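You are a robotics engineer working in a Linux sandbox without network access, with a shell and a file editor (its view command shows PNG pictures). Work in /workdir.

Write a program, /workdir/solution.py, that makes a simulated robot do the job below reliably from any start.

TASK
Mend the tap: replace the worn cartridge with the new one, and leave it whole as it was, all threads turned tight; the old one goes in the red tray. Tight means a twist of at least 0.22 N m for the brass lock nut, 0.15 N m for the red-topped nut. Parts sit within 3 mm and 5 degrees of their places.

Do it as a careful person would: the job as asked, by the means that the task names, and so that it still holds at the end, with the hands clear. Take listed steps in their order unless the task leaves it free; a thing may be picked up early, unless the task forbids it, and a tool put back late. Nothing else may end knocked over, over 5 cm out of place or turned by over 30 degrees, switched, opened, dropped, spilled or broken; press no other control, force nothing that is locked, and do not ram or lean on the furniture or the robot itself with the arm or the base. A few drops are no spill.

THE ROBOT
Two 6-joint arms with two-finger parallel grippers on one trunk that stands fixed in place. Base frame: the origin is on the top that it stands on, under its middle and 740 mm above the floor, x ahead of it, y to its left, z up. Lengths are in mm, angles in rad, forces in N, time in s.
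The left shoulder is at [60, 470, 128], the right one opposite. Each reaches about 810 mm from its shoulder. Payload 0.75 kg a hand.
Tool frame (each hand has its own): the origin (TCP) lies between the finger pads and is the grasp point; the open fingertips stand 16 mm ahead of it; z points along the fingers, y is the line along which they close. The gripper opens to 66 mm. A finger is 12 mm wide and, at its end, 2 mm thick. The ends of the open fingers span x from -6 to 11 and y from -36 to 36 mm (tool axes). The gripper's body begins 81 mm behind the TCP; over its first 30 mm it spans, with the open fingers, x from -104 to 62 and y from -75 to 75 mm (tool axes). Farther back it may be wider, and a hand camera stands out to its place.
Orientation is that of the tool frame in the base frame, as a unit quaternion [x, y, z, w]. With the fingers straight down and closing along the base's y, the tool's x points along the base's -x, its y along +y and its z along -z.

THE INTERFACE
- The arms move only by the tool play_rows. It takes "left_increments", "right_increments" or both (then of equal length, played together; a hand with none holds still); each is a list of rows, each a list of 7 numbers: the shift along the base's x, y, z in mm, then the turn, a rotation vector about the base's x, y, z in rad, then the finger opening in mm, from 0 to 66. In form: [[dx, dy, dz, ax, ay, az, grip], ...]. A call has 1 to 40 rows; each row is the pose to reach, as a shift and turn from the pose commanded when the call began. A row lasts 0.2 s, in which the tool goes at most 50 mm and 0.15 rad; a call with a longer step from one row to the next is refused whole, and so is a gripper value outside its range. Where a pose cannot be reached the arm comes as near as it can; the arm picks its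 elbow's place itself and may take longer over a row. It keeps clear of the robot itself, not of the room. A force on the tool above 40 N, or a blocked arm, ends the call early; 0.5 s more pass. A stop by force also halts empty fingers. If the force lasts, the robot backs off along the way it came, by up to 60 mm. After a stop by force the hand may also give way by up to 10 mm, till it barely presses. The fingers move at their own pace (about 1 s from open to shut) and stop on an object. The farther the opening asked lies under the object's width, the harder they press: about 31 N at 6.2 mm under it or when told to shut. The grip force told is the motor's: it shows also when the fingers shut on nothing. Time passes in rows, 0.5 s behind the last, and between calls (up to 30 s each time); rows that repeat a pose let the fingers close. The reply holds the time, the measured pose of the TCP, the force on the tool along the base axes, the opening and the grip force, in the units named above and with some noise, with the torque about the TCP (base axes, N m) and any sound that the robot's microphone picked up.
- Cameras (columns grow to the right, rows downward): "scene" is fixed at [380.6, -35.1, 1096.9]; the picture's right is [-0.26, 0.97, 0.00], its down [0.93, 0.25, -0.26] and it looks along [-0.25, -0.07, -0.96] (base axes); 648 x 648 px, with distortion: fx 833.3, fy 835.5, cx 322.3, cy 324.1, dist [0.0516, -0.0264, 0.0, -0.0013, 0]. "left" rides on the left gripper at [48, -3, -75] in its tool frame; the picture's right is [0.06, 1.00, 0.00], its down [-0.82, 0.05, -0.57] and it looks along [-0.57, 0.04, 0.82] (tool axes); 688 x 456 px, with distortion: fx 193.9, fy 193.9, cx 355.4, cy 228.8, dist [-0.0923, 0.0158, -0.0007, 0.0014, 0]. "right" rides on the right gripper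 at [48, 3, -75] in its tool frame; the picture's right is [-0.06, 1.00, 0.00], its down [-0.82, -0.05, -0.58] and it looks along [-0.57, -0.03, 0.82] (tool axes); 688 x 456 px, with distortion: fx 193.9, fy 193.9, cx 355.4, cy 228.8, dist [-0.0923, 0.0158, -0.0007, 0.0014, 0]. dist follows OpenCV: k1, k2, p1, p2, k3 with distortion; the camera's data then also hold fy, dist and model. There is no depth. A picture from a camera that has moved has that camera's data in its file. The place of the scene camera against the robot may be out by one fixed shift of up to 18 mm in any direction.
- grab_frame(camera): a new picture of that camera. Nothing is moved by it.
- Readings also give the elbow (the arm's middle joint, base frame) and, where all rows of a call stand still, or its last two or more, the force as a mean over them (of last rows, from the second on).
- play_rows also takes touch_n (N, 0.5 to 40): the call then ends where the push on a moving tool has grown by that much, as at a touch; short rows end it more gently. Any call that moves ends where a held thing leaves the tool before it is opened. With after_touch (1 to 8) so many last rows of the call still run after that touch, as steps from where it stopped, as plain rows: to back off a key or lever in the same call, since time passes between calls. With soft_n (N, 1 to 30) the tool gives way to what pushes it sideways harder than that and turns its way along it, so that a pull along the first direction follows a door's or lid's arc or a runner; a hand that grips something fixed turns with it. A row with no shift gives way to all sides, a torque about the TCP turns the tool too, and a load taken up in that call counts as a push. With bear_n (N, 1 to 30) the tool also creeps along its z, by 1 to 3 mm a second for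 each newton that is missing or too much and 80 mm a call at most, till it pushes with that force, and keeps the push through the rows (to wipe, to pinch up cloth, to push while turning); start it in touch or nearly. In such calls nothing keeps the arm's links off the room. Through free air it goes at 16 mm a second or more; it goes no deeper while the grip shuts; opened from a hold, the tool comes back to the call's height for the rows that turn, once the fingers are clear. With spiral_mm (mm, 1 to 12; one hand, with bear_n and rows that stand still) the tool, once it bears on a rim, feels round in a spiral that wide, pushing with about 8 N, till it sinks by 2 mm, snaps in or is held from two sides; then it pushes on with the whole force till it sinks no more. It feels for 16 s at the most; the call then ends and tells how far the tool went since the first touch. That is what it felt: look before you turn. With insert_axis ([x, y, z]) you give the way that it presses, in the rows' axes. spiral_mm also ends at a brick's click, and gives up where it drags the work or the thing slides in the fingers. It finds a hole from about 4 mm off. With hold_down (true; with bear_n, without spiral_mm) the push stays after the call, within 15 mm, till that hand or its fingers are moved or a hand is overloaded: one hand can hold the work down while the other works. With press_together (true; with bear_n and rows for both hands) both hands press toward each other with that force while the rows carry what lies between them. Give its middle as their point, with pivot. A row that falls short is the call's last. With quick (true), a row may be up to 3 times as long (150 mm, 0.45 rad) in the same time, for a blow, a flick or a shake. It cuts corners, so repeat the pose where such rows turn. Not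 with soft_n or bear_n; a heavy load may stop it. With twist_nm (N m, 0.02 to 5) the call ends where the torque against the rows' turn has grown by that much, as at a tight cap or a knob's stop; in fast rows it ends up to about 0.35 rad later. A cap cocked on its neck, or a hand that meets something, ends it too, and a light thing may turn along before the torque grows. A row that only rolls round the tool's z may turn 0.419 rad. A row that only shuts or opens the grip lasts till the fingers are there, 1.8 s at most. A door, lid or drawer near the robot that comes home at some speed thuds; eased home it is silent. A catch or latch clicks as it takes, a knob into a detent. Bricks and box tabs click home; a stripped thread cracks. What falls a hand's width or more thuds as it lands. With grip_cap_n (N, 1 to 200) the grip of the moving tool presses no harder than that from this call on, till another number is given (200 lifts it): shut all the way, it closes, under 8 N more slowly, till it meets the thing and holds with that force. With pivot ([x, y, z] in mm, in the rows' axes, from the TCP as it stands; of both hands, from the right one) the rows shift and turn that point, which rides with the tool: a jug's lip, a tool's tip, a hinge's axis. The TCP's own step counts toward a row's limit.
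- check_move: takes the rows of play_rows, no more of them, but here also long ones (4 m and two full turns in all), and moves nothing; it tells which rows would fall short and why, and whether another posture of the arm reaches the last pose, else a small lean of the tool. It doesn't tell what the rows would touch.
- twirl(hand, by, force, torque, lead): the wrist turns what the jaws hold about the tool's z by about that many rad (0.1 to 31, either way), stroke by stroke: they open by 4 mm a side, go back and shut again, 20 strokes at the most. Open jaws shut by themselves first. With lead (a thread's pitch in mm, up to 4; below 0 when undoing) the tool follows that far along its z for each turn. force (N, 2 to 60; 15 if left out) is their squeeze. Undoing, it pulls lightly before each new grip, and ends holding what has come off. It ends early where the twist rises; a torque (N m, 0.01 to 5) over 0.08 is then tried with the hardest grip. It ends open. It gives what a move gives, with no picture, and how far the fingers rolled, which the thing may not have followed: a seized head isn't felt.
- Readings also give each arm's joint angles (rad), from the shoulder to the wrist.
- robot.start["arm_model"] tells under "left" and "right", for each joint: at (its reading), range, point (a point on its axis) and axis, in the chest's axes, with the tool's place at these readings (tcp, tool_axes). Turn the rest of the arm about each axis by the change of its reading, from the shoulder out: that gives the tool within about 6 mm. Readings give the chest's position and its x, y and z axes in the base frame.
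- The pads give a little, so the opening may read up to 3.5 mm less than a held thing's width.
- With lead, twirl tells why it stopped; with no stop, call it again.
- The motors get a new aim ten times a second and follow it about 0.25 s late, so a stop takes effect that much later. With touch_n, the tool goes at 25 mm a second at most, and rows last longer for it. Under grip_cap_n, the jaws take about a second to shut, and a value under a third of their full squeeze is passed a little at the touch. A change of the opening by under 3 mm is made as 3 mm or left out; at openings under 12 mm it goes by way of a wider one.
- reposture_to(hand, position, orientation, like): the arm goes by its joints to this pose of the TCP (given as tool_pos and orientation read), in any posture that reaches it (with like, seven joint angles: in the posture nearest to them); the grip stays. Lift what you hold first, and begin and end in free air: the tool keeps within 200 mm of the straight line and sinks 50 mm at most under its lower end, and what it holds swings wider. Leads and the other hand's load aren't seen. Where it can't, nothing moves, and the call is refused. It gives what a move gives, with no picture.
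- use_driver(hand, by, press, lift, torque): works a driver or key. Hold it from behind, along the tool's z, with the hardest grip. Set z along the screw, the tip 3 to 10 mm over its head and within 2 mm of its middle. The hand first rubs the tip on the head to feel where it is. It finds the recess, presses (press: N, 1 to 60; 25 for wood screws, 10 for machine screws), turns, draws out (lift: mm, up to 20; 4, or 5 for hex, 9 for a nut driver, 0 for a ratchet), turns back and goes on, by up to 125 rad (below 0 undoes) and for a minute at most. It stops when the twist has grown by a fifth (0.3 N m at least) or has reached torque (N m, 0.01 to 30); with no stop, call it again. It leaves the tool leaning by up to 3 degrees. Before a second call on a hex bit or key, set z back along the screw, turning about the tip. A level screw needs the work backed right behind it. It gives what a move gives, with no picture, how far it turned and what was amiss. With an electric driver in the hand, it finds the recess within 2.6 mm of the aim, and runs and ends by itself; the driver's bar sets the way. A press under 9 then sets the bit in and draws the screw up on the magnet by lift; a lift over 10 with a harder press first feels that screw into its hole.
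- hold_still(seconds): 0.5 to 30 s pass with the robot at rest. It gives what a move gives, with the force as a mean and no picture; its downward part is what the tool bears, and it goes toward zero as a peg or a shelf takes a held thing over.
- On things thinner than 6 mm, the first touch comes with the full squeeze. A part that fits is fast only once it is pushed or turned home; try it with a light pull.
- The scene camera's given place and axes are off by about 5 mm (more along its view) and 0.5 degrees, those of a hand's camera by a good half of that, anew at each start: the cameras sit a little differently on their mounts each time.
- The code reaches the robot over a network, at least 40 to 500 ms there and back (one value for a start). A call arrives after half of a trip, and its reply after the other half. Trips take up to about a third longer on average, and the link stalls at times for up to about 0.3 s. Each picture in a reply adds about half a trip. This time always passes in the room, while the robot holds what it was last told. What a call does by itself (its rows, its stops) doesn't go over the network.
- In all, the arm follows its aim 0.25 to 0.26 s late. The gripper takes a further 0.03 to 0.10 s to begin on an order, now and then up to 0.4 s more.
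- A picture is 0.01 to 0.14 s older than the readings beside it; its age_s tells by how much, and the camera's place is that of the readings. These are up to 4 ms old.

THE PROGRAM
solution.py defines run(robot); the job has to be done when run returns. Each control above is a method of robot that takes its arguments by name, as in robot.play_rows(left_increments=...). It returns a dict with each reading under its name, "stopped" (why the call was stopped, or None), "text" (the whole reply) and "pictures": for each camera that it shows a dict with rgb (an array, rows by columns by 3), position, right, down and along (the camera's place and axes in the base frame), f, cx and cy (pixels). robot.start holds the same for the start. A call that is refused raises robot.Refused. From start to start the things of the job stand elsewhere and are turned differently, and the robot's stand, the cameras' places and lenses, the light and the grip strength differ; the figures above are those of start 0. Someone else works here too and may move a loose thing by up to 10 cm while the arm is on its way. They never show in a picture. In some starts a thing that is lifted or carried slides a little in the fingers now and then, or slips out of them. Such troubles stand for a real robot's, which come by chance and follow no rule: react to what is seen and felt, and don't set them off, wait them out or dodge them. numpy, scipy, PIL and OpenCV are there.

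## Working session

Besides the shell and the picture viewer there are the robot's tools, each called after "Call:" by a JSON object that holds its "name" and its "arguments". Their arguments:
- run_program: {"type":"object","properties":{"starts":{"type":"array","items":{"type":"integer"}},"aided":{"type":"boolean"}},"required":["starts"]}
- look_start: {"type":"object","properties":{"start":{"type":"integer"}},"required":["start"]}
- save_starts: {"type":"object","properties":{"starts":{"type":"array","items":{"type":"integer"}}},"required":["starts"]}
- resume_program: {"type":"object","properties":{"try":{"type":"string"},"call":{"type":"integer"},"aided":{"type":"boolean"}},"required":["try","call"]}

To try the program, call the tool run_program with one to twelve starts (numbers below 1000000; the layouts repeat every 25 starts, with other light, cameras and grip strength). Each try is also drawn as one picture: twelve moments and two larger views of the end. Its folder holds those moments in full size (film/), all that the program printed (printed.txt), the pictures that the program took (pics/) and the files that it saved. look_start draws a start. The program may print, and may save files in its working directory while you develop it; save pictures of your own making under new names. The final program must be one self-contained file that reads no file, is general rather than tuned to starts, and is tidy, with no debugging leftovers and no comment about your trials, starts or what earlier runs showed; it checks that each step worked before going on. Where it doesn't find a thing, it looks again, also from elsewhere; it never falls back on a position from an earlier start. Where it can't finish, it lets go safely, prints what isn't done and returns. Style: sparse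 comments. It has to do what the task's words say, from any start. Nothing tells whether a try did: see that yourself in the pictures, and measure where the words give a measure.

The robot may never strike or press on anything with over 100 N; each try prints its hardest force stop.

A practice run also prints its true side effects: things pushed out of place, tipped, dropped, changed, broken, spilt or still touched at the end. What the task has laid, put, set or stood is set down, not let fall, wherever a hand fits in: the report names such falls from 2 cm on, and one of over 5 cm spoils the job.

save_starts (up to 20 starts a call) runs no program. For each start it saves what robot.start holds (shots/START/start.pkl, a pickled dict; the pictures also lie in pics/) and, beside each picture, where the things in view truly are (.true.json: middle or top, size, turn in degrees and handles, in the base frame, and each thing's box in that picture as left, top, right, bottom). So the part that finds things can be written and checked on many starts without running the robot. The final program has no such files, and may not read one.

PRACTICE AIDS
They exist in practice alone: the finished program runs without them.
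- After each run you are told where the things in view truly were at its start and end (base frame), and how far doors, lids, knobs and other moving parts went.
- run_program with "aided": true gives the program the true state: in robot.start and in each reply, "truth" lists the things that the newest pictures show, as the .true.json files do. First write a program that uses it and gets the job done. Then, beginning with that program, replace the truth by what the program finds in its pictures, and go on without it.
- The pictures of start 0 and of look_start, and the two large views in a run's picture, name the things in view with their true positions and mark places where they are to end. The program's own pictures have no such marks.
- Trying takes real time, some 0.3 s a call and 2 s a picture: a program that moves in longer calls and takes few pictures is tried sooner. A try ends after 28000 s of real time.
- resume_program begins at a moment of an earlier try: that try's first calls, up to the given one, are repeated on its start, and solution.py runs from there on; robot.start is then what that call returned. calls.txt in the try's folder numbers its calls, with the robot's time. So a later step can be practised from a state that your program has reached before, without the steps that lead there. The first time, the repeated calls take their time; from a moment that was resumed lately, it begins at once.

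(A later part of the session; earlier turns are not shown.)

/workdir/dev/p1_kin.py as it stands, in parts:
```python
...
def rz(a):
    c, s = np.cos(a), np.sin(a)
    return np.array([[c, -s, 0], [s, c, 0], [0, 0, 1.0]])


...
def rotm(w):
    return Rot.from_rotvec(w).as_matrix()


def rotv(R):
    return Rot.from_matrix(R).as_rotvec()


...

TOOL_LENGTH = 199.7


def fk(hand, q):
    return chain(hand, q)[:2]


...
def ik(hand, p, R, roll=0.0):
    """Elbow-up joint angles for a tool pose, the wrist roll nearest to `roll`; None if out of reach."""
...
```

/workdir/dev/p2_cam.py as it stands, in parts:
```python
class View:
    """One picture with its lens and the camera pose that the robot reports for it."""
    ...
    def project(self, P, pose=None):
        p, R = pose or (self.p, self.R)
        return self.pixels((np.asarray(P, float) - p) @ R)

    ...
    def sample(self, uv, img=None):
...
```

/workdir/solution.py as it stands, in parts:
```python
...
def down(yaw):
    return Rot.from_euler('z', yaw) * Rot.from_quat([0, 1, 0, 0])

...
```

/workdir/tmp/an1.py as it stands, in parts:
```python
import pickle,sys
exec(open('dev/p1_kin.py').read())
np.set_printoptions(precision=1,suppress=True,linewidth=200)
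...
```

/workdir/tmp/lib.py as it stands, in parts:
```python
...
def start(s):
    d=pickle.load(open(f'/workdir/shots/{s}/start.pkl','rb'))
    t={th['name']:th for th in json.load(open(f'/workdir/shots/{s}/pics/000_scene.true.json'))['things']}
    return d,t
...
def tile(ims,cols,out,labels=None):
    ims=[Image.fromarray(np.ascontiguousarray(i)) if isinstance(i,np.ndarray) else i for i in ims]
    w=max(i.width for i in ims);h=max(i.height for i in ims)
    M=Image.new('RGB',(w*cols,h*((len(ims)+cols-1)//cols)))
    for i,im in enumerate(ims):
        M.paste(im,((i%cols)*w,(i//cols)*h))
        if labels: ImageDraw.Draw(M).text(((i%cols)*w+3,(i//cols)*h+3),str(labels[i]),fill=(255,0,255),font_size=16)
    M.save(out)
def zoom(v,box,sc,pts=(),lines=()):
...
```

View /workdir/tmp/a.png

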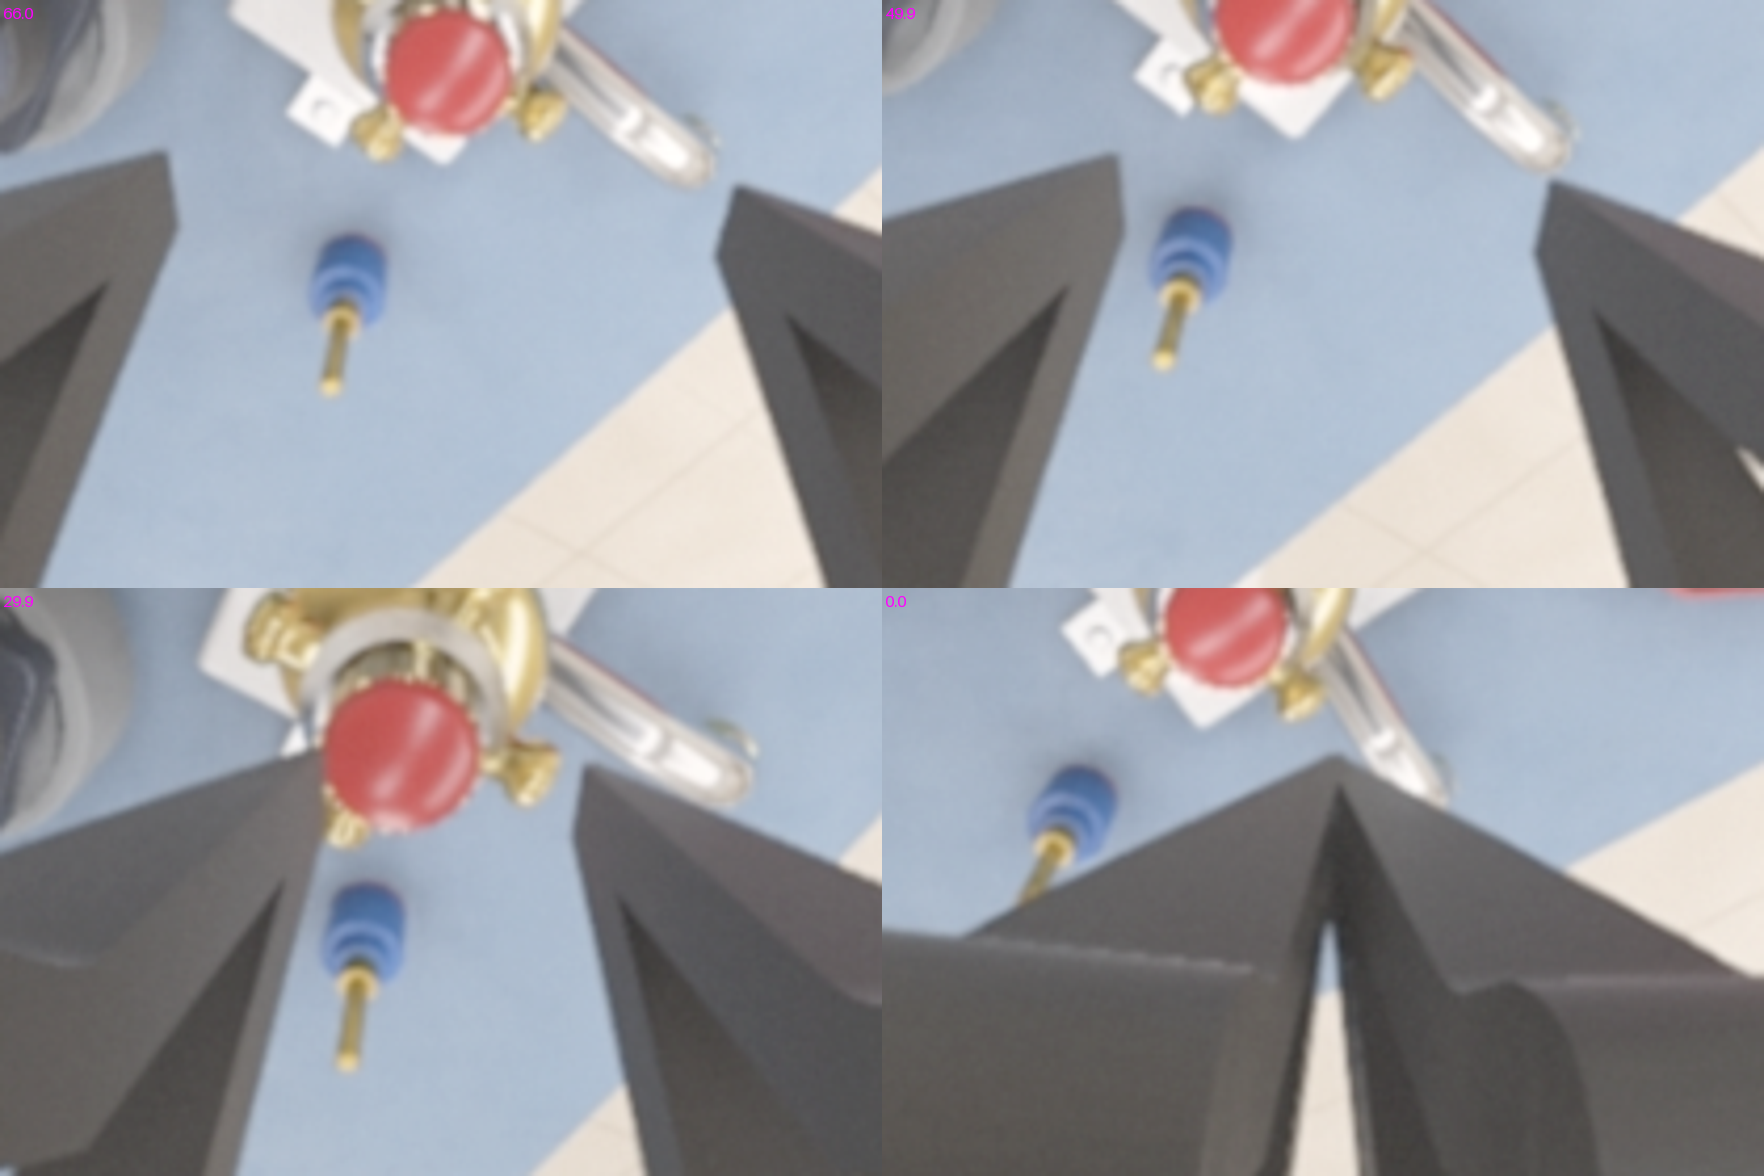

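```bash
cd /workdir && cat > tmp/an5.py <<'E'
exec(open('tmp/lib.py').read())
def mount(r,h,v):
    p=np.array(r[h+'_tool_pos']);R=Rot.from_quat(r[h+'_orientation']).as_matrix()
    return R.T@(v.p-p),R.T@v.R
items=[];M={'left':[],'right':[]}
for s in range(40):
    d,t=start(s)
    for h in M:
        v=View(d['pictures'][h]);M[h].append(mount(d,h,v));items.append((h,v,d[h+'_opening'],(s,h)))
MN={}
for h in M:
    mp=np.mean([m[0] for m in M[h]],0);mR=Rot.from_matrix([m[1] for m in M[h]]).mean().as_matrix();MN[h]=(mp,mR)
    print(h,mp,np.std([m[0] for m in M[h]],0),np.degrees(np.std([rotv(m[1]@mR.T) for m in M[h]],0)),np.round(mR,4).tolist())
for run in ['005_start0','005_start19','005_start3']:
    log=pickle.load(open(f'runs/{run}/log.pkl','rb'))
    for e in [e for e in log if e['kind']=='shot'][17:27]:
        if e['r'][e['h']+'_opening']>20: items.append((e['h'],View(e['pic']),e['r'][e['h']+'_opening'],(int(run[9:]),e['h'])))
G0=np.array([6,0.,16,-6,16, 0.2,0.5, -0.2,0.])
def model(G,o):
    P=[];Tn=[];S=[]
    for s in (1,-1):
        A=np.array([G[0],o/2+G[1],G[2]]);B=np.array([G[3],o/2+G[8],G[4]]);c=np.array([G[5],G[6],-1]);d=np.array([G[7],0,-1])
        pts=[(A+c*t,-c) for t in np.arange(4,17,2.)]+[(A+(B-A)*t,B-A) for t in (.3,.45,.6,.75)]+[(B+d*t,d) for t in np.arange(4,25,2.5)]
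        for p,t in pts: P.append(p*[1,s,1]);Tn.append(t*[1,s,1]);S.append(s)
    return np.array(P),np.array(Tn),np.array(S)
def meas(v,pose,G,o,L,coarse=False):
    P,Tn,S=model(G,o);uv=v.project(P,pose);t=v.project(P+.05*Tn,pose)-uv
    n=np.c_[-t[:,1],t[:,0]]*S[:,None];n/=np.linalg.norm(n,axis=1)[:,None]
    lum=ndi.gaussian_filter(v.rgb.astype(np.float32).mean(2),.6)
    if coarse:
        g=np.stack(np.meshgrid(np.arange(-22,23),np.arange(-22,23)),-1).reshape(-1,1,2)
        for s in (1,-1):
            k=S==s
            sc=np.clip(v.sample(uv[k]+g+2*n[k],lum)-v.sample(uv[k]+g-2*n[k],lum),-40,40).sum(1)
            uv[k]+=g[sc.argmax()]
    s=np.arange(-L-3,L+3.01,.25);F=v.sample(uv[:,None]+n[:,None]*s[:,None],lum)
    g=ndi.gaussian_filter1d(F,2,axis=1,order=1)*4
    k=np.argmax(np.where(abs(s)<=L,g,-99),1);r=np.arange(len(P))
    a,b,c=g[r,k-1],g[r,k],g[r,k+1];good=(b>8)&(b>=a)&(b>=c)
    off=s[k]+.125*(a-c)/np.minimum(a-2*b+c,-1e-6)
    return good,uv+n*off[:,None],n
keys=sorted(set(i[3] for i in items));X={k:np.zeros(6) for k in keys};G=G0.copy()
def pose(h,x): return MN[h][0]+x[:3],rotm(x[3:])@MN[h][1]
def rs(it,ob,G,x): return ((it[1].project(model(G,it[2])[0],pose(it[0],x))-ob[1])*ob[2]).sum(1)[ob[0]]/.2
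for rnd in range(4):
    obs=[meas(it[1],pose(it[0],X[it[3]]),G,it[2],4 if rnd<2 else 2,rnd<2) for it in items]
    for inner in range(2):
        H=np.diag(1/np.array([9,9,9,9,9,9,9,9,9.]));g=H@(G-G0);blk={}
        for k in keys:
            ii=[i for i,it in enumerate(items) if it[3]==k]
            f=lambda G,x:np.concatenate([rs(items[i],obs[i],G,x) for i in ii]+[x[:3]/2.5,x[3:]/.004])
            X[k]=least_squares(lambda x:f(G,x),X[k],loss='soft_l1',x_scale=[1,1,1,.01,.01,.01]).x
            r0=f(G,X[k]);w=(1+r0**2)**-.25;w[-6:]=1
            A=np.array([(f(G+1e-4*e,X[k])-r0)/1e-4 for e in np.eye(9)]).T*w[:,None];B=np.array([(f(G,X[k]+1e-5*e)-r0)/1e-5 for e in np.eye(6)]).T*w[:,None]
            Pj=np.eye(len(r0))-B@np.linalg.pinv(B);H+=A.T@Pj@A;g+=A.T@Pj@(r0*w)
        G=G-np.linalg.solve(H,g)
    print(G,np.median([np.std(rs(it,ob,G,X[it[3]]))*.2 for it,ob in zip(items,obs)]))
A=np.array([X[k] for k in keys]);print('mean',A.mean(0),'std',A.std(0),'max',abs(A).max(0))
for k in [(0,'right'),(19,'left'),(3,'right')]: print(k,X[k][:3],np.degrees(X[k][3:]))
print(np.round(G,3).tolist())
tile([zoom(it[1],(230,150,480,280),3.5,[(ob[1][ob[0]],(0,255,0)),(it[1].project(model(G,it[2])[0],pose(it[0],X[it[3]])),(255,0,255))]) for it,ob in list(zip(items,obs))[70::6]],2,'tmp/a.png')
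E
python3 tmp/an5.py
```

```text
left [ 47.54  -2.95 -75.08] [0.64 0.65 0.16] [0.07 0.06 0.07] [[0.0598, -0.8168, -0.5738], [0.9982, 0.0492, 0.034], [0.0004, -0.5748, 0.8183]]
right [ 47.67   2.86 -75.14] [0.47 0.5  0.17] [0.06 0.06 0.06] [[-0.0602, -0.8167, -0.5739], [0.9982, -0.0493, -0.0345], [-0.0002, -0.575, 0.8182]]
[ 9.38 -0.07 16.4  -2.5  19.48  0.16  0.57 -0.16  1.02] 0.10802200116277837
[ 9.12  0.15 17.07 -2.38 19.26  0.18  0.52 -0.17  0.95] 0.10791548649559274
[ 9.29  0.01 16.66 -2.49 19.45  0.17  0.54 -0.17  1.01] 0.10402248546079551
[ 9.34 -0.03 16.56 -2.51 19.49  0.17  0.55 -0.17  1.02] 0.10460456421773576
mean [-0.06  0.17 -0.04 -0.   -0.    0.  ] std [2.46 1.39 3.   0.   0.   0.  ] max [5.74 3.43 6.13 0.01 0.01 0.01]
(0, 'right') [-2.29 -0.51 -2.51] [-0.1   0.29  0.17]
(19, 'left') [-0.96 -0.49  4.12] [ 0.03  0.13 -0.08]
(3, 'right') [ 1.2   0.16 -0.91] [-0.37  0.34  0.01]
[9.335, -0.031, 16.556, -2.513, 19.487, 0.169, 0.546, -0.168, 1.024]
```

View /workdir/tmp/a.png

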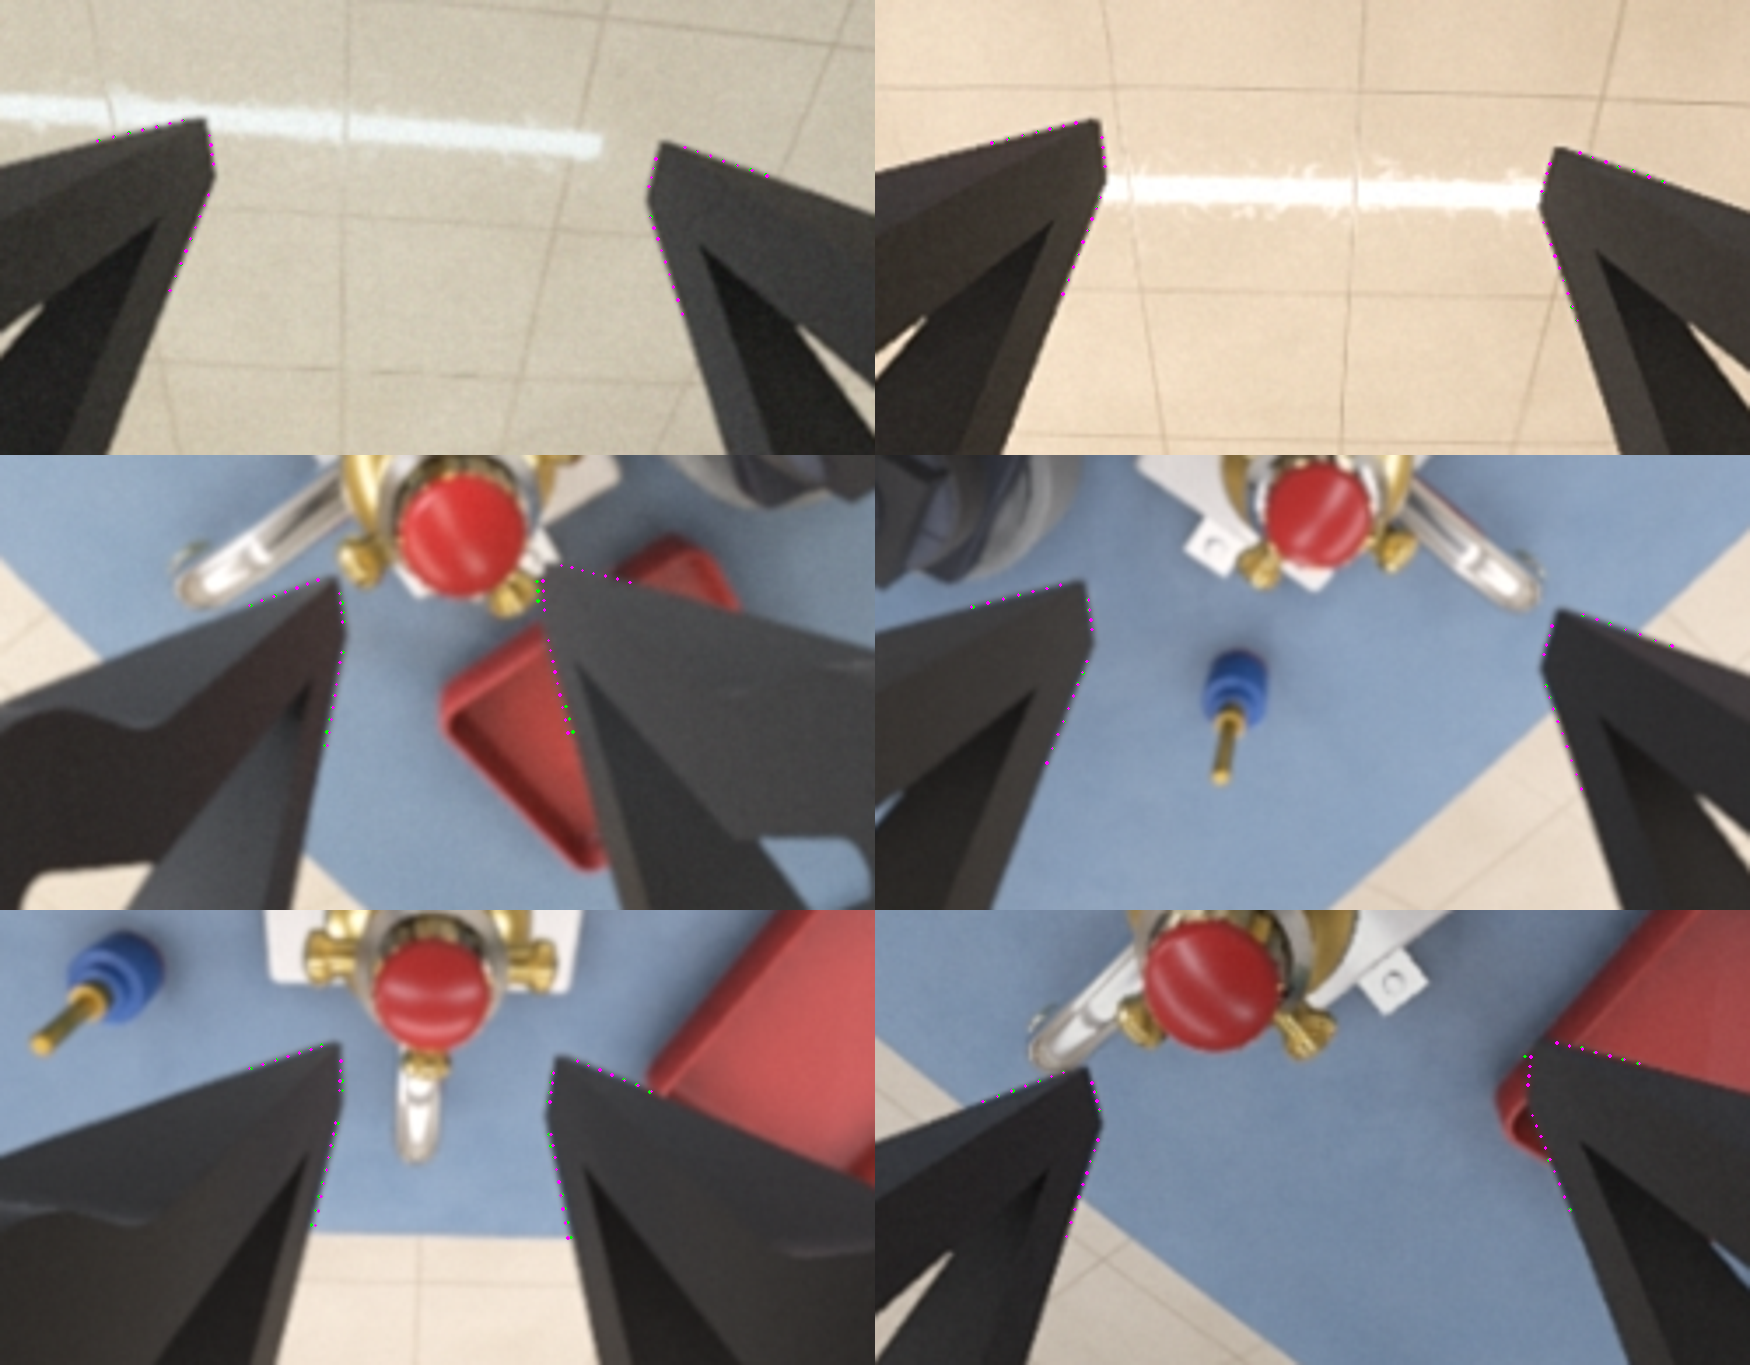

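```bash
cd /workdir && cat > dev/p3_edges.py <<'E'


def ring(radius, z, n=32):
    a = np.arange(n) * 2 * np.pi / n
    out = np.c_[np.cos(a), np.sin(a), 0 * a]
    return out * radius + z * UP, out


def plate_outline():
    ends = [([s * PLATE[0], y, PLATE[2]], [s, 0, 0]) for s in (-1, 1) for y in np.arange(-58, 59, 4.0) if abs(y) > 13]
    sides = [([x, s * PLATE[1], PLATE[2]], [0, s, 0]) for s in (-1, 1) for x in np.arange(-44, 45, 3.0) if abs(x) > 16]
    return tuple(np.array(part, float) for part in zip(*(ends + sides)))


def finger_outline(opening):
    """Points and directions of the fingertips' silhouette in the tool frame, and the finger of each."""
    tip, heel = np.array([9.34, opening / 2 - 0.03, 16.56]), np.array([-2.51, opening / 2 + 1.02, 19.49])
    back, face = np.array([0.169, 0.546, -1]), np.array([-0.168, 0, -1])
    one = [(tip + back * t, -back) for t in np.arange(4, 17, 2.0)]
    one += [(tip + (heel - tip) * t, heel - tip) for t in (0.3, 0.45, 0.6, 0.75)]
    one += [(heel + face * t, face) for t in np.arange(4, 25, 2.5)]
    P, T = (np.array(part) for part in zip(*one))
    return np.vstack([P, P * [1, -1, 1]]), np.vstack([T, T * [1, -1, 1]]), np.repeat([1, -1], len(P))


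def normals(view, pose, P, out):
    """Pixels of points on a level outline, and the outline's outward normals in the picture."""
    uv = view.project(P, pose)
    t = view.project(P + 0.2 * np.cross(UP, out), pose) - uv
    n = np.c_[t[:, 1], -t[:, 0]]
    n /= np.linalg.norm(n, axis=1)[:, None] + 1e-9
    return uv, n * np.sign((n * (view.project(P + 0.2 * out, pose) - uv)).sum(1))[:, None]


def blueness(c):
    return (c[..., 2] - c[..., 0]) / (c[..., 2] + c[..., 0] + 1)


def plate_step(c, inner, outer):
    ok = (blueness(outer) > blueness(inner) + 0.07) & (abs(blueness(inner)) < 0.14) & (inner[..., 0] > outer[..., 0] + 20)
    return c[..., 0], ok & (outer[..., 2] > 0.35 * inner[..., 2])


def red_step(c, inner, outer):
    return c[..., 0] - c[..., 1], (inner[..., 0] > 1.8 * inner[..., 1]) & (outer[..., 0] < 1.6 * outer[..., 1] + 20)


def finger_step(c, inner, outer):
    return -c.mean(-1), (outer.min(-1) > inner.max(-1) + 20) & (np.ptp(inner, axis=-1) < 25)


def find_edges(view, uv, n, reach, step, least=6.0):
    """Strongest fall of step's signal along each normal: which were found, and their pixels."""
    s = np.arange(-reach - 3, reach + 3.01, 0.25)
    c = view.sample(uv[:, None] + n[:, None] * s[:, None])
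    signal, ok = step(c, np.roll(c, 10, 1), np.roll(c, -10, 1))
    g = -4 * ndi.gaussian_filter1d(signal, 3, axis=1, order=1)
    peak = ok & (g >= np.roll(g, 1, 1)) & (g > np.roll(g, -1, 1)) & (abs(s) <= reach) & (g > least)
    k, r = np.clip(np.argmax(np.where(peak, g, -1), 1), 1, len(s) - 2), np.arange(len(uv))
    shift = s[k] + 0.125 * (g[r, k - 1] - g[r, k + 1]) / np.minimum(g[r, k - 1] - 2 * g[r, k] + g[r, k + 1], -1e-6)
    return peak[r, k] & view.inside(uv, 6), uv + n * np.clip(shift, -reach - 1, reach + 1)[:, None]


def best_shift(view, uv, n, reach, signal):
    """The whole-pixel shift that puts an outline on the clearest fall of signal."""
    g = np.arange(-reach, reach + 1)
    shifts = np.stack(np.meshgrid(g, g), -1).reshape(-1, 1, 2)
    fall = view.sample(uv + shifts - 2 * n, signal) - view.sample(uv + shifts + 2 * n, signal)
    return shifts[np.clip(fall, -40, 40).sum(1).argmax(), 0]


def red_mask(rgb):
    c = rgb.astype(np.float32)
    return (c[..., 0] > 1.75 * c[..., 1]) & (c[..., 0] > 1.6 * c[..., 2]) & (c[..., 0] > 60) & (c[..., 1] < 1.6 * c[..., 2] + 10)


def blobs(mask, least, most):
    """Filled patches of a mask, as arrays of pixels."""
    labels, count = ndi.label(ndi.binary_fill_holes(ndi.binary_closing(mask)))
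    sizes = np.bincount(labels.ravel())
    return [np.argwhere(labels == k)[:, ::-1].astype(float) for k in range(1, count + 1) if least <= sizes[k] <= most]
E
cat > dev/p2_cam.py <<'E'


class View:
    """One picture with its lens and the camera pose that goes with it."""

    def __init__(self, pic):
        self.rgb = np.asarray(pic['rgb']).astype(np.float32)
        u, _, vt = np.linalg.svd(np.array([pic['right'], pic['down'], pic['along']], float).T)
        self.pose = np.array(pic['position'], float), u @ vt
        self.f = np.array([pic['f'], pic.get('fy', pic['f'])], float)
        self.c = np.array([pic['cx'], pic['cy']], float)
        self.dist = np.array(pic.get('dist', np.zeros(5)), float)

    def project(self, P, pose=None):
        p, R = pose or self.pose
        X = (np.asarray(P, float) - p) @ R
        n = np.clip(X[..., :2] / np.maximum(X[..., 2:], 1e-3), -3, 3)
        x, y = n[..., 0], n[..., 1]
        k1, k2, p1, p2, k3 = self.dist
        r2 = x * x + y * y
        g = 1 + r2 * (k1 + r2 * (k2 + r2 * k3))
        bent = [x * g + 2 * p1 * x * y + p2 * (r2 + 2 * x * x), y * g + p1 * (r2 + 2 * y * y) + 2 * p2 * x * y]
        return np.stack(bent, -1) * self.f + self.c

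    def rays(self, uv, pose=None):
        target = (np.reshape(uv, (-1, 2)) - self.c) / self.f
        n = target.copy()
        for _ in range(25):
            n += target - (self.project(np.c_[n, np.ones(len(n))], (np.zeros(3), np.eye(3))) - self.c) / self.f
        return np.c_[n, np.ones(len(n))] @ (pose or self.pose)[1].T

    def on_level(self, uv, z, pose=None):
        p, d = (pose or self.pose)[0], self.rays(uv, pose)
        return p + d * ((z - p[2]) / np.minimum(d[:, 2], -1e-3))[:, None]

    def inside(self, uv, margin=0):
        rows, cols = self.rgb.shape[:2]
        return (uv[..., 0] >= margin) & (uv[..., 0] < cols - margin) & (uv[..., 1] >= margin) & (uv[..., 1] < rows - margin)

    def sample(self, uv, img=None):
        img = self.rgb if img is None else img
        if img.ndim == 3:
            return np.stack([self.sample(uv, img[..., k]) for k in range(3)], -1)
        return ndi.map_coordinates(img, [uv[..., 1], uv[..., 0]], order=1, mode='nearest')
E
cat > dev/p0_const.py <<'E'
import cv2
import numpy as np
from scipy import ndimage as ndi
from scipy.optimize import least_squares
from scipy.spatial.transform import Rotation as Rot

SIDE = {'right': 1.0, 'left': -1.0}
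UP = np.array([0.0, 0.0, 1.0])
TOOL_LENGTH = 199.7
DEADBAND = np.array([5.5, 10.0, 8.0, 1.2, 1.5, 6.0]) * 1e-3

PLATE = (49.5, 64.5, 13.5)
RED_RIM = (11.75, 166.0)


class Trouble(Exception):
    """A step failed and the job cannot go on."""
E
python3 - <<'E'
s=open('dev/p1_kin.py').read()
s=s[s.index('\n\ndef rz'):].replace("TOOL_LENGTH = 199.7\n\n\n","")
open('dev/p1_kin.py','w').write(s)
E
cat > dev/p4_arm.py <<'E'


def sag(q):
    """How far gravity pulls the joints past their command."""
    forearm = np.sin(q[1] + q[2])
    return np.array([0, 0.009 * forearm + 0.012 * np.sin(q[1] + 0.2), 0.011 * forearm, 0, 0, 0])


class Arm:
    """One arm, worked in the tap's frame (origin on the table under its axis).

    cal holds the tap's place and turn, the joints' reading errors and the camera's mounting error.
    """

    SPREAD = np.r_[30, 30, 8, 0.1, 0.005, [0.035] * 5, 3, 3, 3, [0.005] * 3]

    def __init__(self, robot, hand, tap):
        self.robot, self.hand = robot, hand
        self.prior = np.r_[tap[0], tap[1], 0, tap[2], np.zeros(12)]
        self.cal = self.prior.copy()
        self.sightings = []
        self.q = np.array(robot.start[hand + '_joint angles'])[[0, 1, 3, 4, 5, 6]]
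        self.read(robot.start)
        self.aim = self.q - sag(self.q)
        self.grip = 66.0
        s = SIDE[hand]
        self.mount = np.array([47.6, 2.9 * s, -75.1]), Rot.from_matrix(
            [[-0.06 * s, -0.8168, -0.5738], [0.9982, -0.0493 * s, -0.0343 * s], [0, -0.5749, 0.8182]]).as_matrix()

    def joints_at(self, p, R, guess):
        q = ik(self.hand, p, R, guess[5])
        return guess if q is None or abs(q - guess).max() > 0.1 else q

    def read(self, reply):
        h = self.hand
        told = np.array(reply[h + '_joint angles'])[[0, 1, 3, 4, 5, 6]]
        self.q = self.joints_at(np.array(reply[h + '_tool_pos']), Rot.from_quat(reply[h + '_orientation']).as_matrix(), told)
        self.opening = reply[h + '_opening']
        self.force = np.array(reply.get(h + '_mean force', reply[h + '_ft_force']))
        self.reply = reply

    def tool(self, q=None, cal=None):
        cal = self.cal if cal is None else cal
        p, R = fk(self.hand, (self.q if q is None else q) + cal[4:10])
        back = rz(-cal[3])
        return back @ (p - cal[:3]), back @ R

    def eye(self, cal=None):
        cal = self.cal if cal is None else cal
        return self.mount[0] + cal[10:13], rotm(cal[13:]) @ self.mount[1]

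    def camera(self, q, cal=None):
        (p, R), (e, E) = self.tool(q, cal), self.eye(cal)
        return p + R @ e, R @ E

    def from_base(self, p):
        return (np.asarray(p, float) - self.cal[:3]) @ rz(self.cal[3])

    def solve(self, p, R, roll=None):
        turn = rz(self.cal[3])
        q = ik(self.hand, turn @ p + self.cal[:3], turn @ R, self.q[5] if roll is None else roll)
        return None if q is None else q - self.cal[4:10]

    def rows(self, path, grip):
        """Rows that take the joints along path, each led by its deadband so that it arrives."""
        p0, R0 = fk(self.hand, self.aim)
        lead = np.clip(self.aim + sag(self.q) - self.q, -DEADBAND, DEADBAND)
        last, rows, aims = self.q.copy(), [], []
        for q in path:
            moves = abs(q - last) > 4e-4
            lead = np.where(moves, np.sign(q - last) * DEADBAND, lead)
            last = np.where(moves, q, last)
            aims.append(q - sag(q) + lead)
            p, R = fk(self.hand, aims[-1])
            rows.append([float(v) for v in (*(p - p0), *rotv(R @ R0.T), grip)])
        return rows, aims

    def play(self, path, grip=None, rest=2, **options):
        self.grip = self.grip if grip is None else grip
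        rows, aims = self.rows(path, self.grip)
        rows += rows[-1:] * rest
        self.read(self.robot.play_rows(**{self.hand + '_increments': rows}, **options))
        self.aim = aims[-1]
        return self.reply['stopped']

    def relax(self):
        """In free air the aim cannot lie outside the deadband."""
        centre = self.q - sag(self.q)
        self.aim = centre + np.clip(self.aim - centre, -DEADBAND, DEADBAND)

    def line(self, p, R, speed, ease=True):
        p0, R0 = self.tool()
        turn = rotv(R @ R0.T)
        n = max(np.linalg.norm(p - p0) / (0.2 * speed), np.linalg.norm(turn) / 0.13) * (1.6 if ease else 1)
        n = int(np.clip(np.ceil(n), 1, 200))
        path, roll = [], self.q[5]
        for t in np.arange(1, n + 1) / n:
            t = t * t * (3 - 2 * t) if ease else t
            q = self.solve(p0 + (p - p0) * t, rotm(turn * t) @ R0, roll)
            if q is None:
                raise Trouble('a pose is out of reach of the %s arm' % self.hand)
            path.append(q)
            roll = q[5]
        return path

    def move(self, p, R=None, speed=150.0, grip=None, tol=None):
        """Straight move through free air; with tol, nudges until the tool is that near."""
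        p, R = np.asarray(p, float), self.tool()[1] if R is None else R
        path = self.line(p, R, speed)
        for k in range(0, len(path), 36):
            if self.play(path[k:k + 36], grip):
                self.relax()
                raise Trouble('the %s arm was stopped: %s' % (self.hand, self.reply['stopped']))
            self.relax()
        if tol:
            self.settle(p, R, tol)

    def settle(self, p, R, tol):
        goal = self.solve(p, R)
        for _ in range(8):
            now, Rn = self.tool()
            if np.linalg.norm((now - p) * [1, 1, 0.7]) < tol and np.linalg.norm(rotv(Rn @ R.T)) < 0.012 * tol:
                break
            self.play([self.q + (goal - self.q) * 0.5, goal], rest=1)
            self.relax()

    def look(self):
        view = View(self.robot.grab_frame(camera=self.hand)['pictures'][self.hand])
        R = view.pose[1] @ self.mount[1].T
        view.q = self.joints_at(view.pose[0] - R @ self.mount[0], R, self.q)
        view.opening = self.opening
        view.pose = self.camera(view.q)
        return view

    def misfit(self, cal):
        out = [(cal - self.prior) / self.SPREAD]
        for view, of_fingers, P, uv, n in self.sightings:
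            pose = self.eye(cal) if of_fingers else self.camera(view.q, cal)
            out.append(((view.project(P, pose) - uv) * n).sum(1) / (0.6 if of_fingers else 0.4))
        return np.concatenate(out)

    def refit(self):
        self.cal = least_squares(self.misfit, self.cal, loss='soft_l1', x_scale=self.SPREAD, max_nfev=15).x

    def sight_fingers(self, view):
        P, T, finger = finger_outline(view.opening)
        uv = view.project(P, self.eye())
        t = view.project(P + 0.05 * T, self.eye()) - uv
        n = np.c_[-t[:, 1], t[:, 0]] * finger[:, None]
        n /= np.linalg.norm(n, axis=1)[:, None]
        dark = -view.rgb.mean(2)
        for s in (1, -1):
            uv[finger == s] += best_shift(view, uv[finger == s], n[finger == s], 22, dark)
        found, uv = find_edges(view, uv, n, 3, finger_step)
        self.sightings.append((view, True, P[found], uv[found], n[found]))

    def sight_tap(self, view, with_nut):
        """Adds the plate's outline (and the red nut's rim) in a picture to the calibration."""
        outlines = [(plate_outline(), plate_step, view.rgb[..., 0])]
        if with_nut:
            outlines.append((ring(*RED_RIM), red_step, view.rgb[..., 0] - view.rgb[..., 1]))
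        known = len(self.sightings)
        fresh = not any(not s[1] for s in self.sightings)
        for search, reach in ((60, 8), (8, 5), (0, 3), (0, 2)) if fresh else ((8, 4), (0, 2)):
            del self.sightings[known:]
            for (P, out), step, signal in outlines:
                uv, n = normals(view, self.camera(view.q), P, out)
                if search:
                    uv += best_shift(view, uv, n, search, signal)
                found, uv = find_edges(view, uv, n, reach, step)
                self.sightings.append((view, False, P[found], uv[found], n[found]))
            self.refit()
        view.pose = self.camera(view.q)
        return [int((abs(((view.project(P) - uv) * n).sum(1)) < 0.7).sum()) for _, _, P, uv, n in self.sightings[known:]]
E
cat > tmp/lib.py <<'E'
import pickle,sys,json,glob,os
from PIL import Image, ImageDraw
for _f in sorted(glob.glob('/workdir/dev/p[0-9]*.py')): exec(open(_f).read())
np.set_printoptions(precision=2,suppress=True,linewidth=200)
def start(s):
    d=pickle.load(open(f'/workdir/shots/{s}/start.pkl','rb'))
    t={th['name']:th for th in json.load(open(f'/workdir/shots/{s}/pics/000_scene.true.json'))['things']}
    return d,t
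def u8(a): return np.clip(a,0,255).astype(np.uint8)
def ortho(v,c,z,half,res=0.25,pose=None):
    g=np.arange(-half,half,res)
    X,Y=np.meshgrid(g,g,indexing='ij')
    P=np.stack([X+c[0],Y+c[1],0*X+z],-1)
    uv=v.project(P,pose).astype(np.float32)
    return u8(cv2.remap(v.rgb,uv[...,0],uv[...,1],cv2.INTER_CUBIC))
def tile(ims,cols,out,labels=None):
    ims=[Image.fromarray(u8(np.ascontiguousarray(i))) if isinstance(i,np.ndarray) else i for i in ims]
    w=max(i.width for i in ims);h=max(i.height for i in ims)
    M=Image.new('RGB',(w*cols,h*((len(ims)+cols-1)//cols)))
    for i,im in enumerate(ims):
        M.paste(im,((i%cols)*w,(i//cols)*h))
        if labels: ImageDraw.Draw(M).text(((i%cols)*w+3,(i//cols)*h+3),str(labels[i]),fill=(255,0,255),font_size=16)
    M.save(out)
def zoom(v,box,sc,pts=(),lines=()):
    x0,y0,x1,y1=[int(b) for b in box]
    im=Image.fromarray(u8(v.rgb if hasattr(v,'rgb') else v)).crop((x0,y0,x1,y1)).resize((int((x1-x0)*sc),int((y1-y0)*sc)),Image.BICUBIC)
    d=ImageDraw.Draw(im)
    for uv,col in pts:
        for u,w in np.reshape(uv,(-1,2)):
            x,y=(u-x0+.5)*sc,(w-y0+.5)*sc
            d.ellipse((x-1.2,y-1.2,x+1.2,y+1.2),fill=col)
    for uv,col in lines:
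        d.line([((u-x0+.5)*sc,(w-y0+.5)*sc) for u,w in uv],fill=col)
    return im
def side(v,c,z0,z1,half,res=0.2,pose=None,grid=10):
    p=(pose or v.pose)[0]
    n=np.array([c[0]-p[0],c[1]-p[1],0.]);n/=np.linalg.norm(n);t=np.array([n[1],-n[0],0])
    Z,A=np.meshgrid(np.arange(z1,z0,-res),np.arange(-half,half,res),indexing='ij')
    P=np.array([c[0],c[1],0.])+A[...,None]*t+Z[...,None]*UP
    uv=v.project(P,pose).astype(np.float32)
    im=Image.fromarray(u8(cv2.remap(v.rgb,uv[...,0],uv[...,1],cv2.INTER_CUBIC))); dr=ImageDraw.Draw(im)
    for z in range(int(np.ceil(z0/grid))*grid,z1+1,grid):
        dr.text((0,(z1-z)/res-5),str(z),fill=(255,0,0))
        for a in range(-half//grid*grid,half+1,grid):
            x,y=(a+half)/res,(z1-z)/res
            dr.rectangle((x-1,y-1,x,y),fill=(255,0,0) if a else (0,255,0))
    return im
class Fake:
    def __init__(s,start): s.start=start
def replay_view(arm,pic,reply):
    arm.read(reply); arm.robot.grab_frame=lambda camera:{'pictures':{camera:pic}}
    return arm.look()
E
cat > tmp/an6.py <<'E'
exec(open('tmp/lib.py').read())
import time
for run in ['005_start0','005_start19','005_start3']:
    log=pickle.load(open(f'runs/{run}/log.pkl','rb'));T=log[0]['T']
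    sh=[e for e in log if e['kind']=='shot'];h=sh[0]['h']
    arm=Arm(Fake(log[0]['r']),h,(T[0]+15,T[1]-15,0.03))
    for k,e in enumerate(sh[:7]):
        t=time.time()
        v=replay_view(arm,e['pic'],e['r']);arm.sight_fingers(v)
        if k==0: arm.refit()
        print(arm.sight_tap(v,True),arm.cal[:3],np.degrees(arm.cal[3:10]),arm.cal[10:13],np.degrees(arm.cal[13:]),round(time.time()-t,2))
    cal=arm.cal.copy();S=list(arm.sightings)
    for e in sh[7:12]+sh[-4:]:
        arm.cal=cal.copy();v=replay_view(arm,e['pic'],e['r']);p0=arm.tool(v.q)
        arm.sightings=[s for s in S if s[1]];arm.sightings.append((v,False,np.zeros((0,3)),np.zeros((0,2)),np.zeros((0,2))))
        arm.prior=cal.copy();arm.SPREAD=Arm.SPREAD*np.r_[[1]*10,[.01]*6]
        n=arm.sight_tap(v,True);p1=arm.tool(v.q)
        print('   ',p0[0],n,p1[0]-p0[0],np.degrees(rotv(p1[1]@p0[1].T)))
E
python3 tmp/an6.py
```

```text
[74, 31] [108.25 -45.18   0.21] [-0.64 -0.01 -0.39 -0.12  2.09 -0.13 -0.24] [-1.84 -0.59 -2.42] [-0.09  0.04  0.13] 0.33
[77, 31] [106.67 -50.02   9.03] [-0.06 -0.01 -0.91 -1.16  2.12  1.4  -0.8 ] [-1.8  -0.44 -2.37] [-0.03  0.01  0.17] 0.13
[73, 28] [105.86 -53.03   2.69] [-0.24 -0.01 -1.87  1.33  2.25 -0.06 -0.59] [-1.49 -0.62 -2.2 ] [-0.11 -0.21  0.12] 0.14
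[73, 32] [105.84 -52.3    4.05] [-0.21 -0.01 -1.59  0.66  2.32  0.38 -0.64] [-1.39 -0.62 -2.13] [-0.11 -0.29  0.13] 0.18
[72, 28] [105.83 -51.7    1.86] [-0.07 -0.01 -1.61  1.13  2.32 -0.13 -0.84] [-1.4  -0.52 -2.11] [-0.07 -0.29  0.15] 0.19
[65, 27] [106.1 -53.6   1.3] [-0.25 -0.01 -2.05  1.81  2.19 -0.38 -0.65] [-1.57 -0.66 -2.18] [-0.13 -0.18  0.13] 0.24
[72, 24] [106.31 -53.46   0.86] [-0.24 -0.01 -1.96  1.76  2.16 -0.36 -0.65] [-1.6  -0.73 -2.18] [-0.17 -0.16  0.12] 0.24
    [  7.45   0.32 223.09] [71, 32] [-0.32  0.88  0.06] [-0.18 -0.02  0.04]
    [ 12.36  -1.19 217.92] [68, 28] [ 0.28 -0.45 -0.35] [ 0.09 -0.01  0.05]
    [ 10.92  -1.17 256.93] [79, 32] [ 0.07  0.58 -0.36] [-0.09  0.01 -0.04]
    [  7.65  -2.1  206.7 ] [64, 28] [-0.18 -0.57  0.18] [ 0.07 -0.04  0.09]
    [  9.94  -1.46 215.04] [69, 31] [ 0.18  0.49 -0.53] [-0.09  0.08  0.02]
    [  83.79 -149.71  260.74] [63, 13] [-0.61  0.71 -1.03] [-0.13  0.18 -0.24]
    [ -13.04 -202.4   261.82] [63, 13] [ 0.84  8.64 -0.15] [-0.46  0.09  0.39]
    [131.36 -58.63 263.31] [42, 0] [-2.47 -0.71 -0.16] [-0.58 -0.42 -0.17]
    [  39.06 -120.37  261.06] [62, 17] [ 0.23 -0.7   0.66] [ 0.43  0.15 -0.03]
[76, 32] [112.37  94.88  -3.56] [ 2.57 -0.01  0.06 -0.15  0.75  0.94 -0.02] [-0.86 -0.5   4.33] [ 0.03 -0.   -0.04] 0.28
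[82, 32] [109.51  97.79   1.21] [ 0.02 -0.01  0.   -0.99  0.62  1.82 -2.64] [-0.91 -0.58  4.33] [ 0.    0.03 -0.06] 0.14
[77, 32] [108.35  98.38  -1.35] [ 0.1  -0.01 -0.36 -0.04  0.9   1.08 -2.64] [-0.68 -1.06  4.49] [-0.23 -0.15 -0.19] 0.15
[64, 32] [108.31  95.54  -0.36] [-0.17 -0.01  0.3  -1.07  1.07  1.55 -2.93] [-0.43 -1.06  4.67] [-0.21 -0.37 -0.21] 0.14
[77, 32] [108.44  96.19   0.2 ] [-0.03 -0.01  0.14 -0.97  1.02  1.53 -2.82] [-0.52 -1.13  4.59] [-0.25 -0.29 -0.23] 0.15
[65, 32] [108.64  96.25  -0.14] [-0.04 -0.01  0.11 -0.9   0.98  1.49 -2.82] [-0.55 -1.07  4.59] [-0.22 -0.26 -0.21] 0.17
[72, 30] [108.85  96.37  -0.9 ] [-0.09 -0.01  0.09 -0.74  0.92  1.34 -2.89] [-0.62 -1.14  4.58] [-0.25 -0.22 -0.23] 0.2
    [ 10.28   3.88 220.57] [65, 30] [-0.1  -0.39 -0.42] [ 0.13 -0.    0.01]
    [ 14.88   4.89 216.59] [69, 32] [ 0.1   0.4  -0.32] [-0.09  0.02 -0.04]
    [ 13.2    6.24 252.6 ] [75, 31] [ 0.17 -0.55  0.  ] [0.14 0.01 0.05]
    [  8.61   2.99 215.59] [65, 32] [-0.34  0.35  0.04] [-0.08 -0.08 -0.03]
    [ 13.06   5.8  217.14] [67, 32] [ 0.07 -0.23 -0.19] [0.12 0.02 0.02]
    [ 88.14 149.48 265.81] [64, 19] [-1.25 -1.04 -3.3 ] [0.24 0.15 0.15]
    [-11.4  203.   264.86] [66, 25] [ 0.61 -0.94 -2.14] [-0.05  0.12 -0.03]
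    [136.37  63.3  262.15] [40, 0] [-0.98 -0.15 -2.18] [0.16 0.3  0.09]
    [ 38.05 120.39 265.78] [64, 29] [-0.04  0.52 -1.87] [-0.17  0.1  -0.01]
[77, 32] [131.53  -4.96   3.77] [-1.25  0.01 -0.06 -0.36 -2.4  -1.95 -0.34] [ 1.72  0.52 -0.61] [-0.17 -0.    0.12] 0.29
[77, 32] [133.65   2.48  -1.38] [ 0.27  0.    1.63 -1.87 -2.89 -2.24 -2.  ] [ 1.01  0.44 -1.06] [-0.21  0.52  0.1 ] 0.11
[64, 31] [131.72   4.75  -7.43] [ 0.66  0.    2.02 -1.32 -2.26 -2.9  -2.14] [ 1.89  0.34 -0.55] [-0.26 -0.12  0.08] 0.14
[65, 32] [132.34   4.37 -10.98] [ 0.7   0.    1.66 -0.05 -2.46 -3.9  -2.19] [ 1.59  0.44 -0.75] [-0.2   0.11  0.1 ] 0.16
[63, 31] [131.94   3.38  -8.78] [ 0.58  0.    1.7  -0.54 -2.42 -3.26 -2.  ] [ 1.69  0.11 -0.71] [-0.36  0.04  0.02] 0.19
[62, 29] [131.75   2.16  -8.97] [ 0.48  0.    1.48 -0.15 -2.43 -3.3  -1.81] [ 1.72 -0.16 -0.7 ] [-0.49  0.02 -0.04] 0.22
[69, 31] [131.86   2.49  -9.12] [ 0.54  0.    1.51 -0.17 -2.42 -3.36 -1.94] [ 1.75 -0.03 -0.66] [-0.44 -0.    0.  ] 0.25
    [  1.02  11.79 210.74] [65, 32] [-0.18  0.52  0.04] [ 0.08 -0.19  0.01]
    [  7.16  10.66 205.11] [63, 29] [0.11 0.2  0.08] [ 0.02  0.01 -0.02]
    [  4.56  12.47 252.75] [78, 32] [-0.34  0.18  0.03] [-0.03 -0.09  0.07]
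    [  0.69   9.94 198.53] [65, 27] [-0.14 -0.03 -0.15] [ 0.02  0.03 -0.08]
    [  3.33  11.33 212.48] [61, 32] [-0.13  0.51 -0.2 ] [-0.01 -0.09 -0.03]
    [  80.97 -140.57  261.74] [44, 17] [ 0.4   3.9  -4.08] [ 0.11 -0.18 -0.02]
    [ -22.37 -187.6   267.19] [64, 26] [ 4.49 -0.14 -6.5 ] [0.2  0.16 0.19]
    [129.25 -55.9  257.79] [40, 0] [-0.1   3.26  0.12] [0.17 0.09 0.08]
    [  31.   -108.7   261.49] [60, 31] [ 1.22 -0.21 -3.1 ] [0.45 0.04 0.03]
```

```bash
cd /workdir && cat > dev/x_harness.py <<'E'


import pickle, os, time
np.set_printoptions(precision=2, suppress=True, linewidth=200)
VIEWS = []

class Counted:
    def __init__(self, robot, n=0):
        self._r, self.n, self.start, self.Refused = robot, n, robot.start, robot.Refused
    def __getattr__(self, name):
        f = getattr(self._r, name)
        def call(*a, **k):
            self.n += 1
            return f(*a, **k)
        return call

def keep(label, view):
    VIEWS.append(dict(label=label, **{k: (v.astype(np.uint8) if k == 'rgb' else v) for k, v in view.__dict__.items()}))
    pickle.dump(VIEWS, open('views.pkl', 'wb'))
    return view

def say(arm, label):
    p, R = arm.tool()
    r, h = arm.reply, arm.hand
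    print('#%d t=%.1f %-14s p=%s tilt=%s yaw=%.1f open=%.1f gf=%.1f F=%s M=%s dev=%s %s' % (
        arm.robot.n, r['t'], label, p, np.degrees(R[:2, 2]), np.degrees(np.arctan2(-R[1, 0], -R[0, 0])), arm.opening, r[h + '_grip_force'], arm.force,
        r[h + '_ft_torque'], np.round((arm.aim + sag(arm.q) - arm.q) * 1e3), r['stopped'] or ''))
    extra = [l for l in r['text'].split('\n') if not l.startswith(('left_', 'right_', 'chest', 't:')) and 'joints allow' not in l]
    if extra: print('      ', extra)

def save(name, *arms):
    st = []
    for a in arms:
        d = dict(a.__dict__); d.pop('robot'); d['reply'] = {k: v for k, v in d['reply'].items() if k != 'pictures'}
        d['sightings'] = [({k: v for k, v in s[0].__dict__.items() if k != 'rgb'},) + s[1:] for s in d['sightings']]
        st.append(d)
    pickle.dump((arms[0].robot.n, st), open(name + '.pkl', 'wb'))
    print('SAVED', name, 'at call', arms[0].robot.n)

def mkview(d):
    v = View.__new__(View); v.__dict__.update(d)
    if 'rgb' in d: v.rgb = v.rgb.astype(np.float32)
    return v

def load(robot, path):
    n, st = pickle.load(open(path, 'rb'))
    robot = Counted(robot, n)
    out = []
    for d in st:
        a = Arm.__new__(Arm); a.__dict__.update(d); a.robot = robot
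        a.sightings = [(mkview(s[0]),) + s[1:] for s in a.sightings]
        out.append(a)
    return out
E
cat > mk.sh <<'E'
#!/bin/bash
cd /workdir; cat dev/p[0-9]*.py dev/x_harness.py "$1" > solution.py; python3 -c "import ast;ast.parse(open('solution.py').read())"
E
chmod +x mk.sh
cat >> tmp/lib.py <<'E'
exec(open('/workdir/dev/x_harness.py').read())
def views(run): return [mkview(d) for d in pickle.load(open(f'/workdir/runs/{run}/views.pkl','rb'))]
E
cat > dev/e1.py <<'E'

def run(robot):
    print(os.getcwd(), os.path.exists('/workdir/dev/e1.py'))
    robot = Counted(robot)
    T = [t for t in robot.start['truth'] if t['name'] == 'cross handle'][0]['centre']
    arm = Arm(robot, 'right', (T[0], T[1], 0))
    for k, (p, yaw) in enumerate([((20, -20, 260), 0), ((0, 0, 230), 1.3), ((0, 0, 215), -0.8), ((0, 0, 200), 0.3)]):
        arm.move(p, down(yaw)); say(arm, 'view')
        v = arm.look(); arm.sight_fingers(v)
        if k == 0: arm.refit()
        print(arm.sight_tap(v, True)); keep('cal', v)
    print(arm.cal[:3], np.degrees(arm.cal[3:10]), arm.cal[10:13], np.degrees(arm.cal[13:]))
    for p in [(0, 0, 195), (1, 0, 195), (0, 1, 195), (-3, -3, 200), (0, 0, 190)]:
        arm.move(p, down(0), grip=40); say(arm, 'move')
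        arm.settle(np.array(p), down(0), 0.4); say(arm, 'settled')
    save('s0', arm)
    arm.move((0, 0, 171), down(0), speed=30, tol=0.4); say(arm, 'at nut')
    keep('at nut', arm.look())
    arm.play([arm.q], grip=0, rest=5); say(arm, 'closed')
    keep('closed', arm.look())
    save('s1', arm)
    arm.read(robot.twirl(hand='right', by=-3.0, force=30, lead=-1.5)); say(arm, 'twirl')
    keep('twirl', arm.look())
    arm.read(robot.twirl(hand='right', by=-6.28, force=30, lead=-1.5)); say(arm, 'twirl')
    keep('twirl', arm.look())
    save('s2', arm)
E
./mk.sh dev/e1.py
```

```text
(no output)
```

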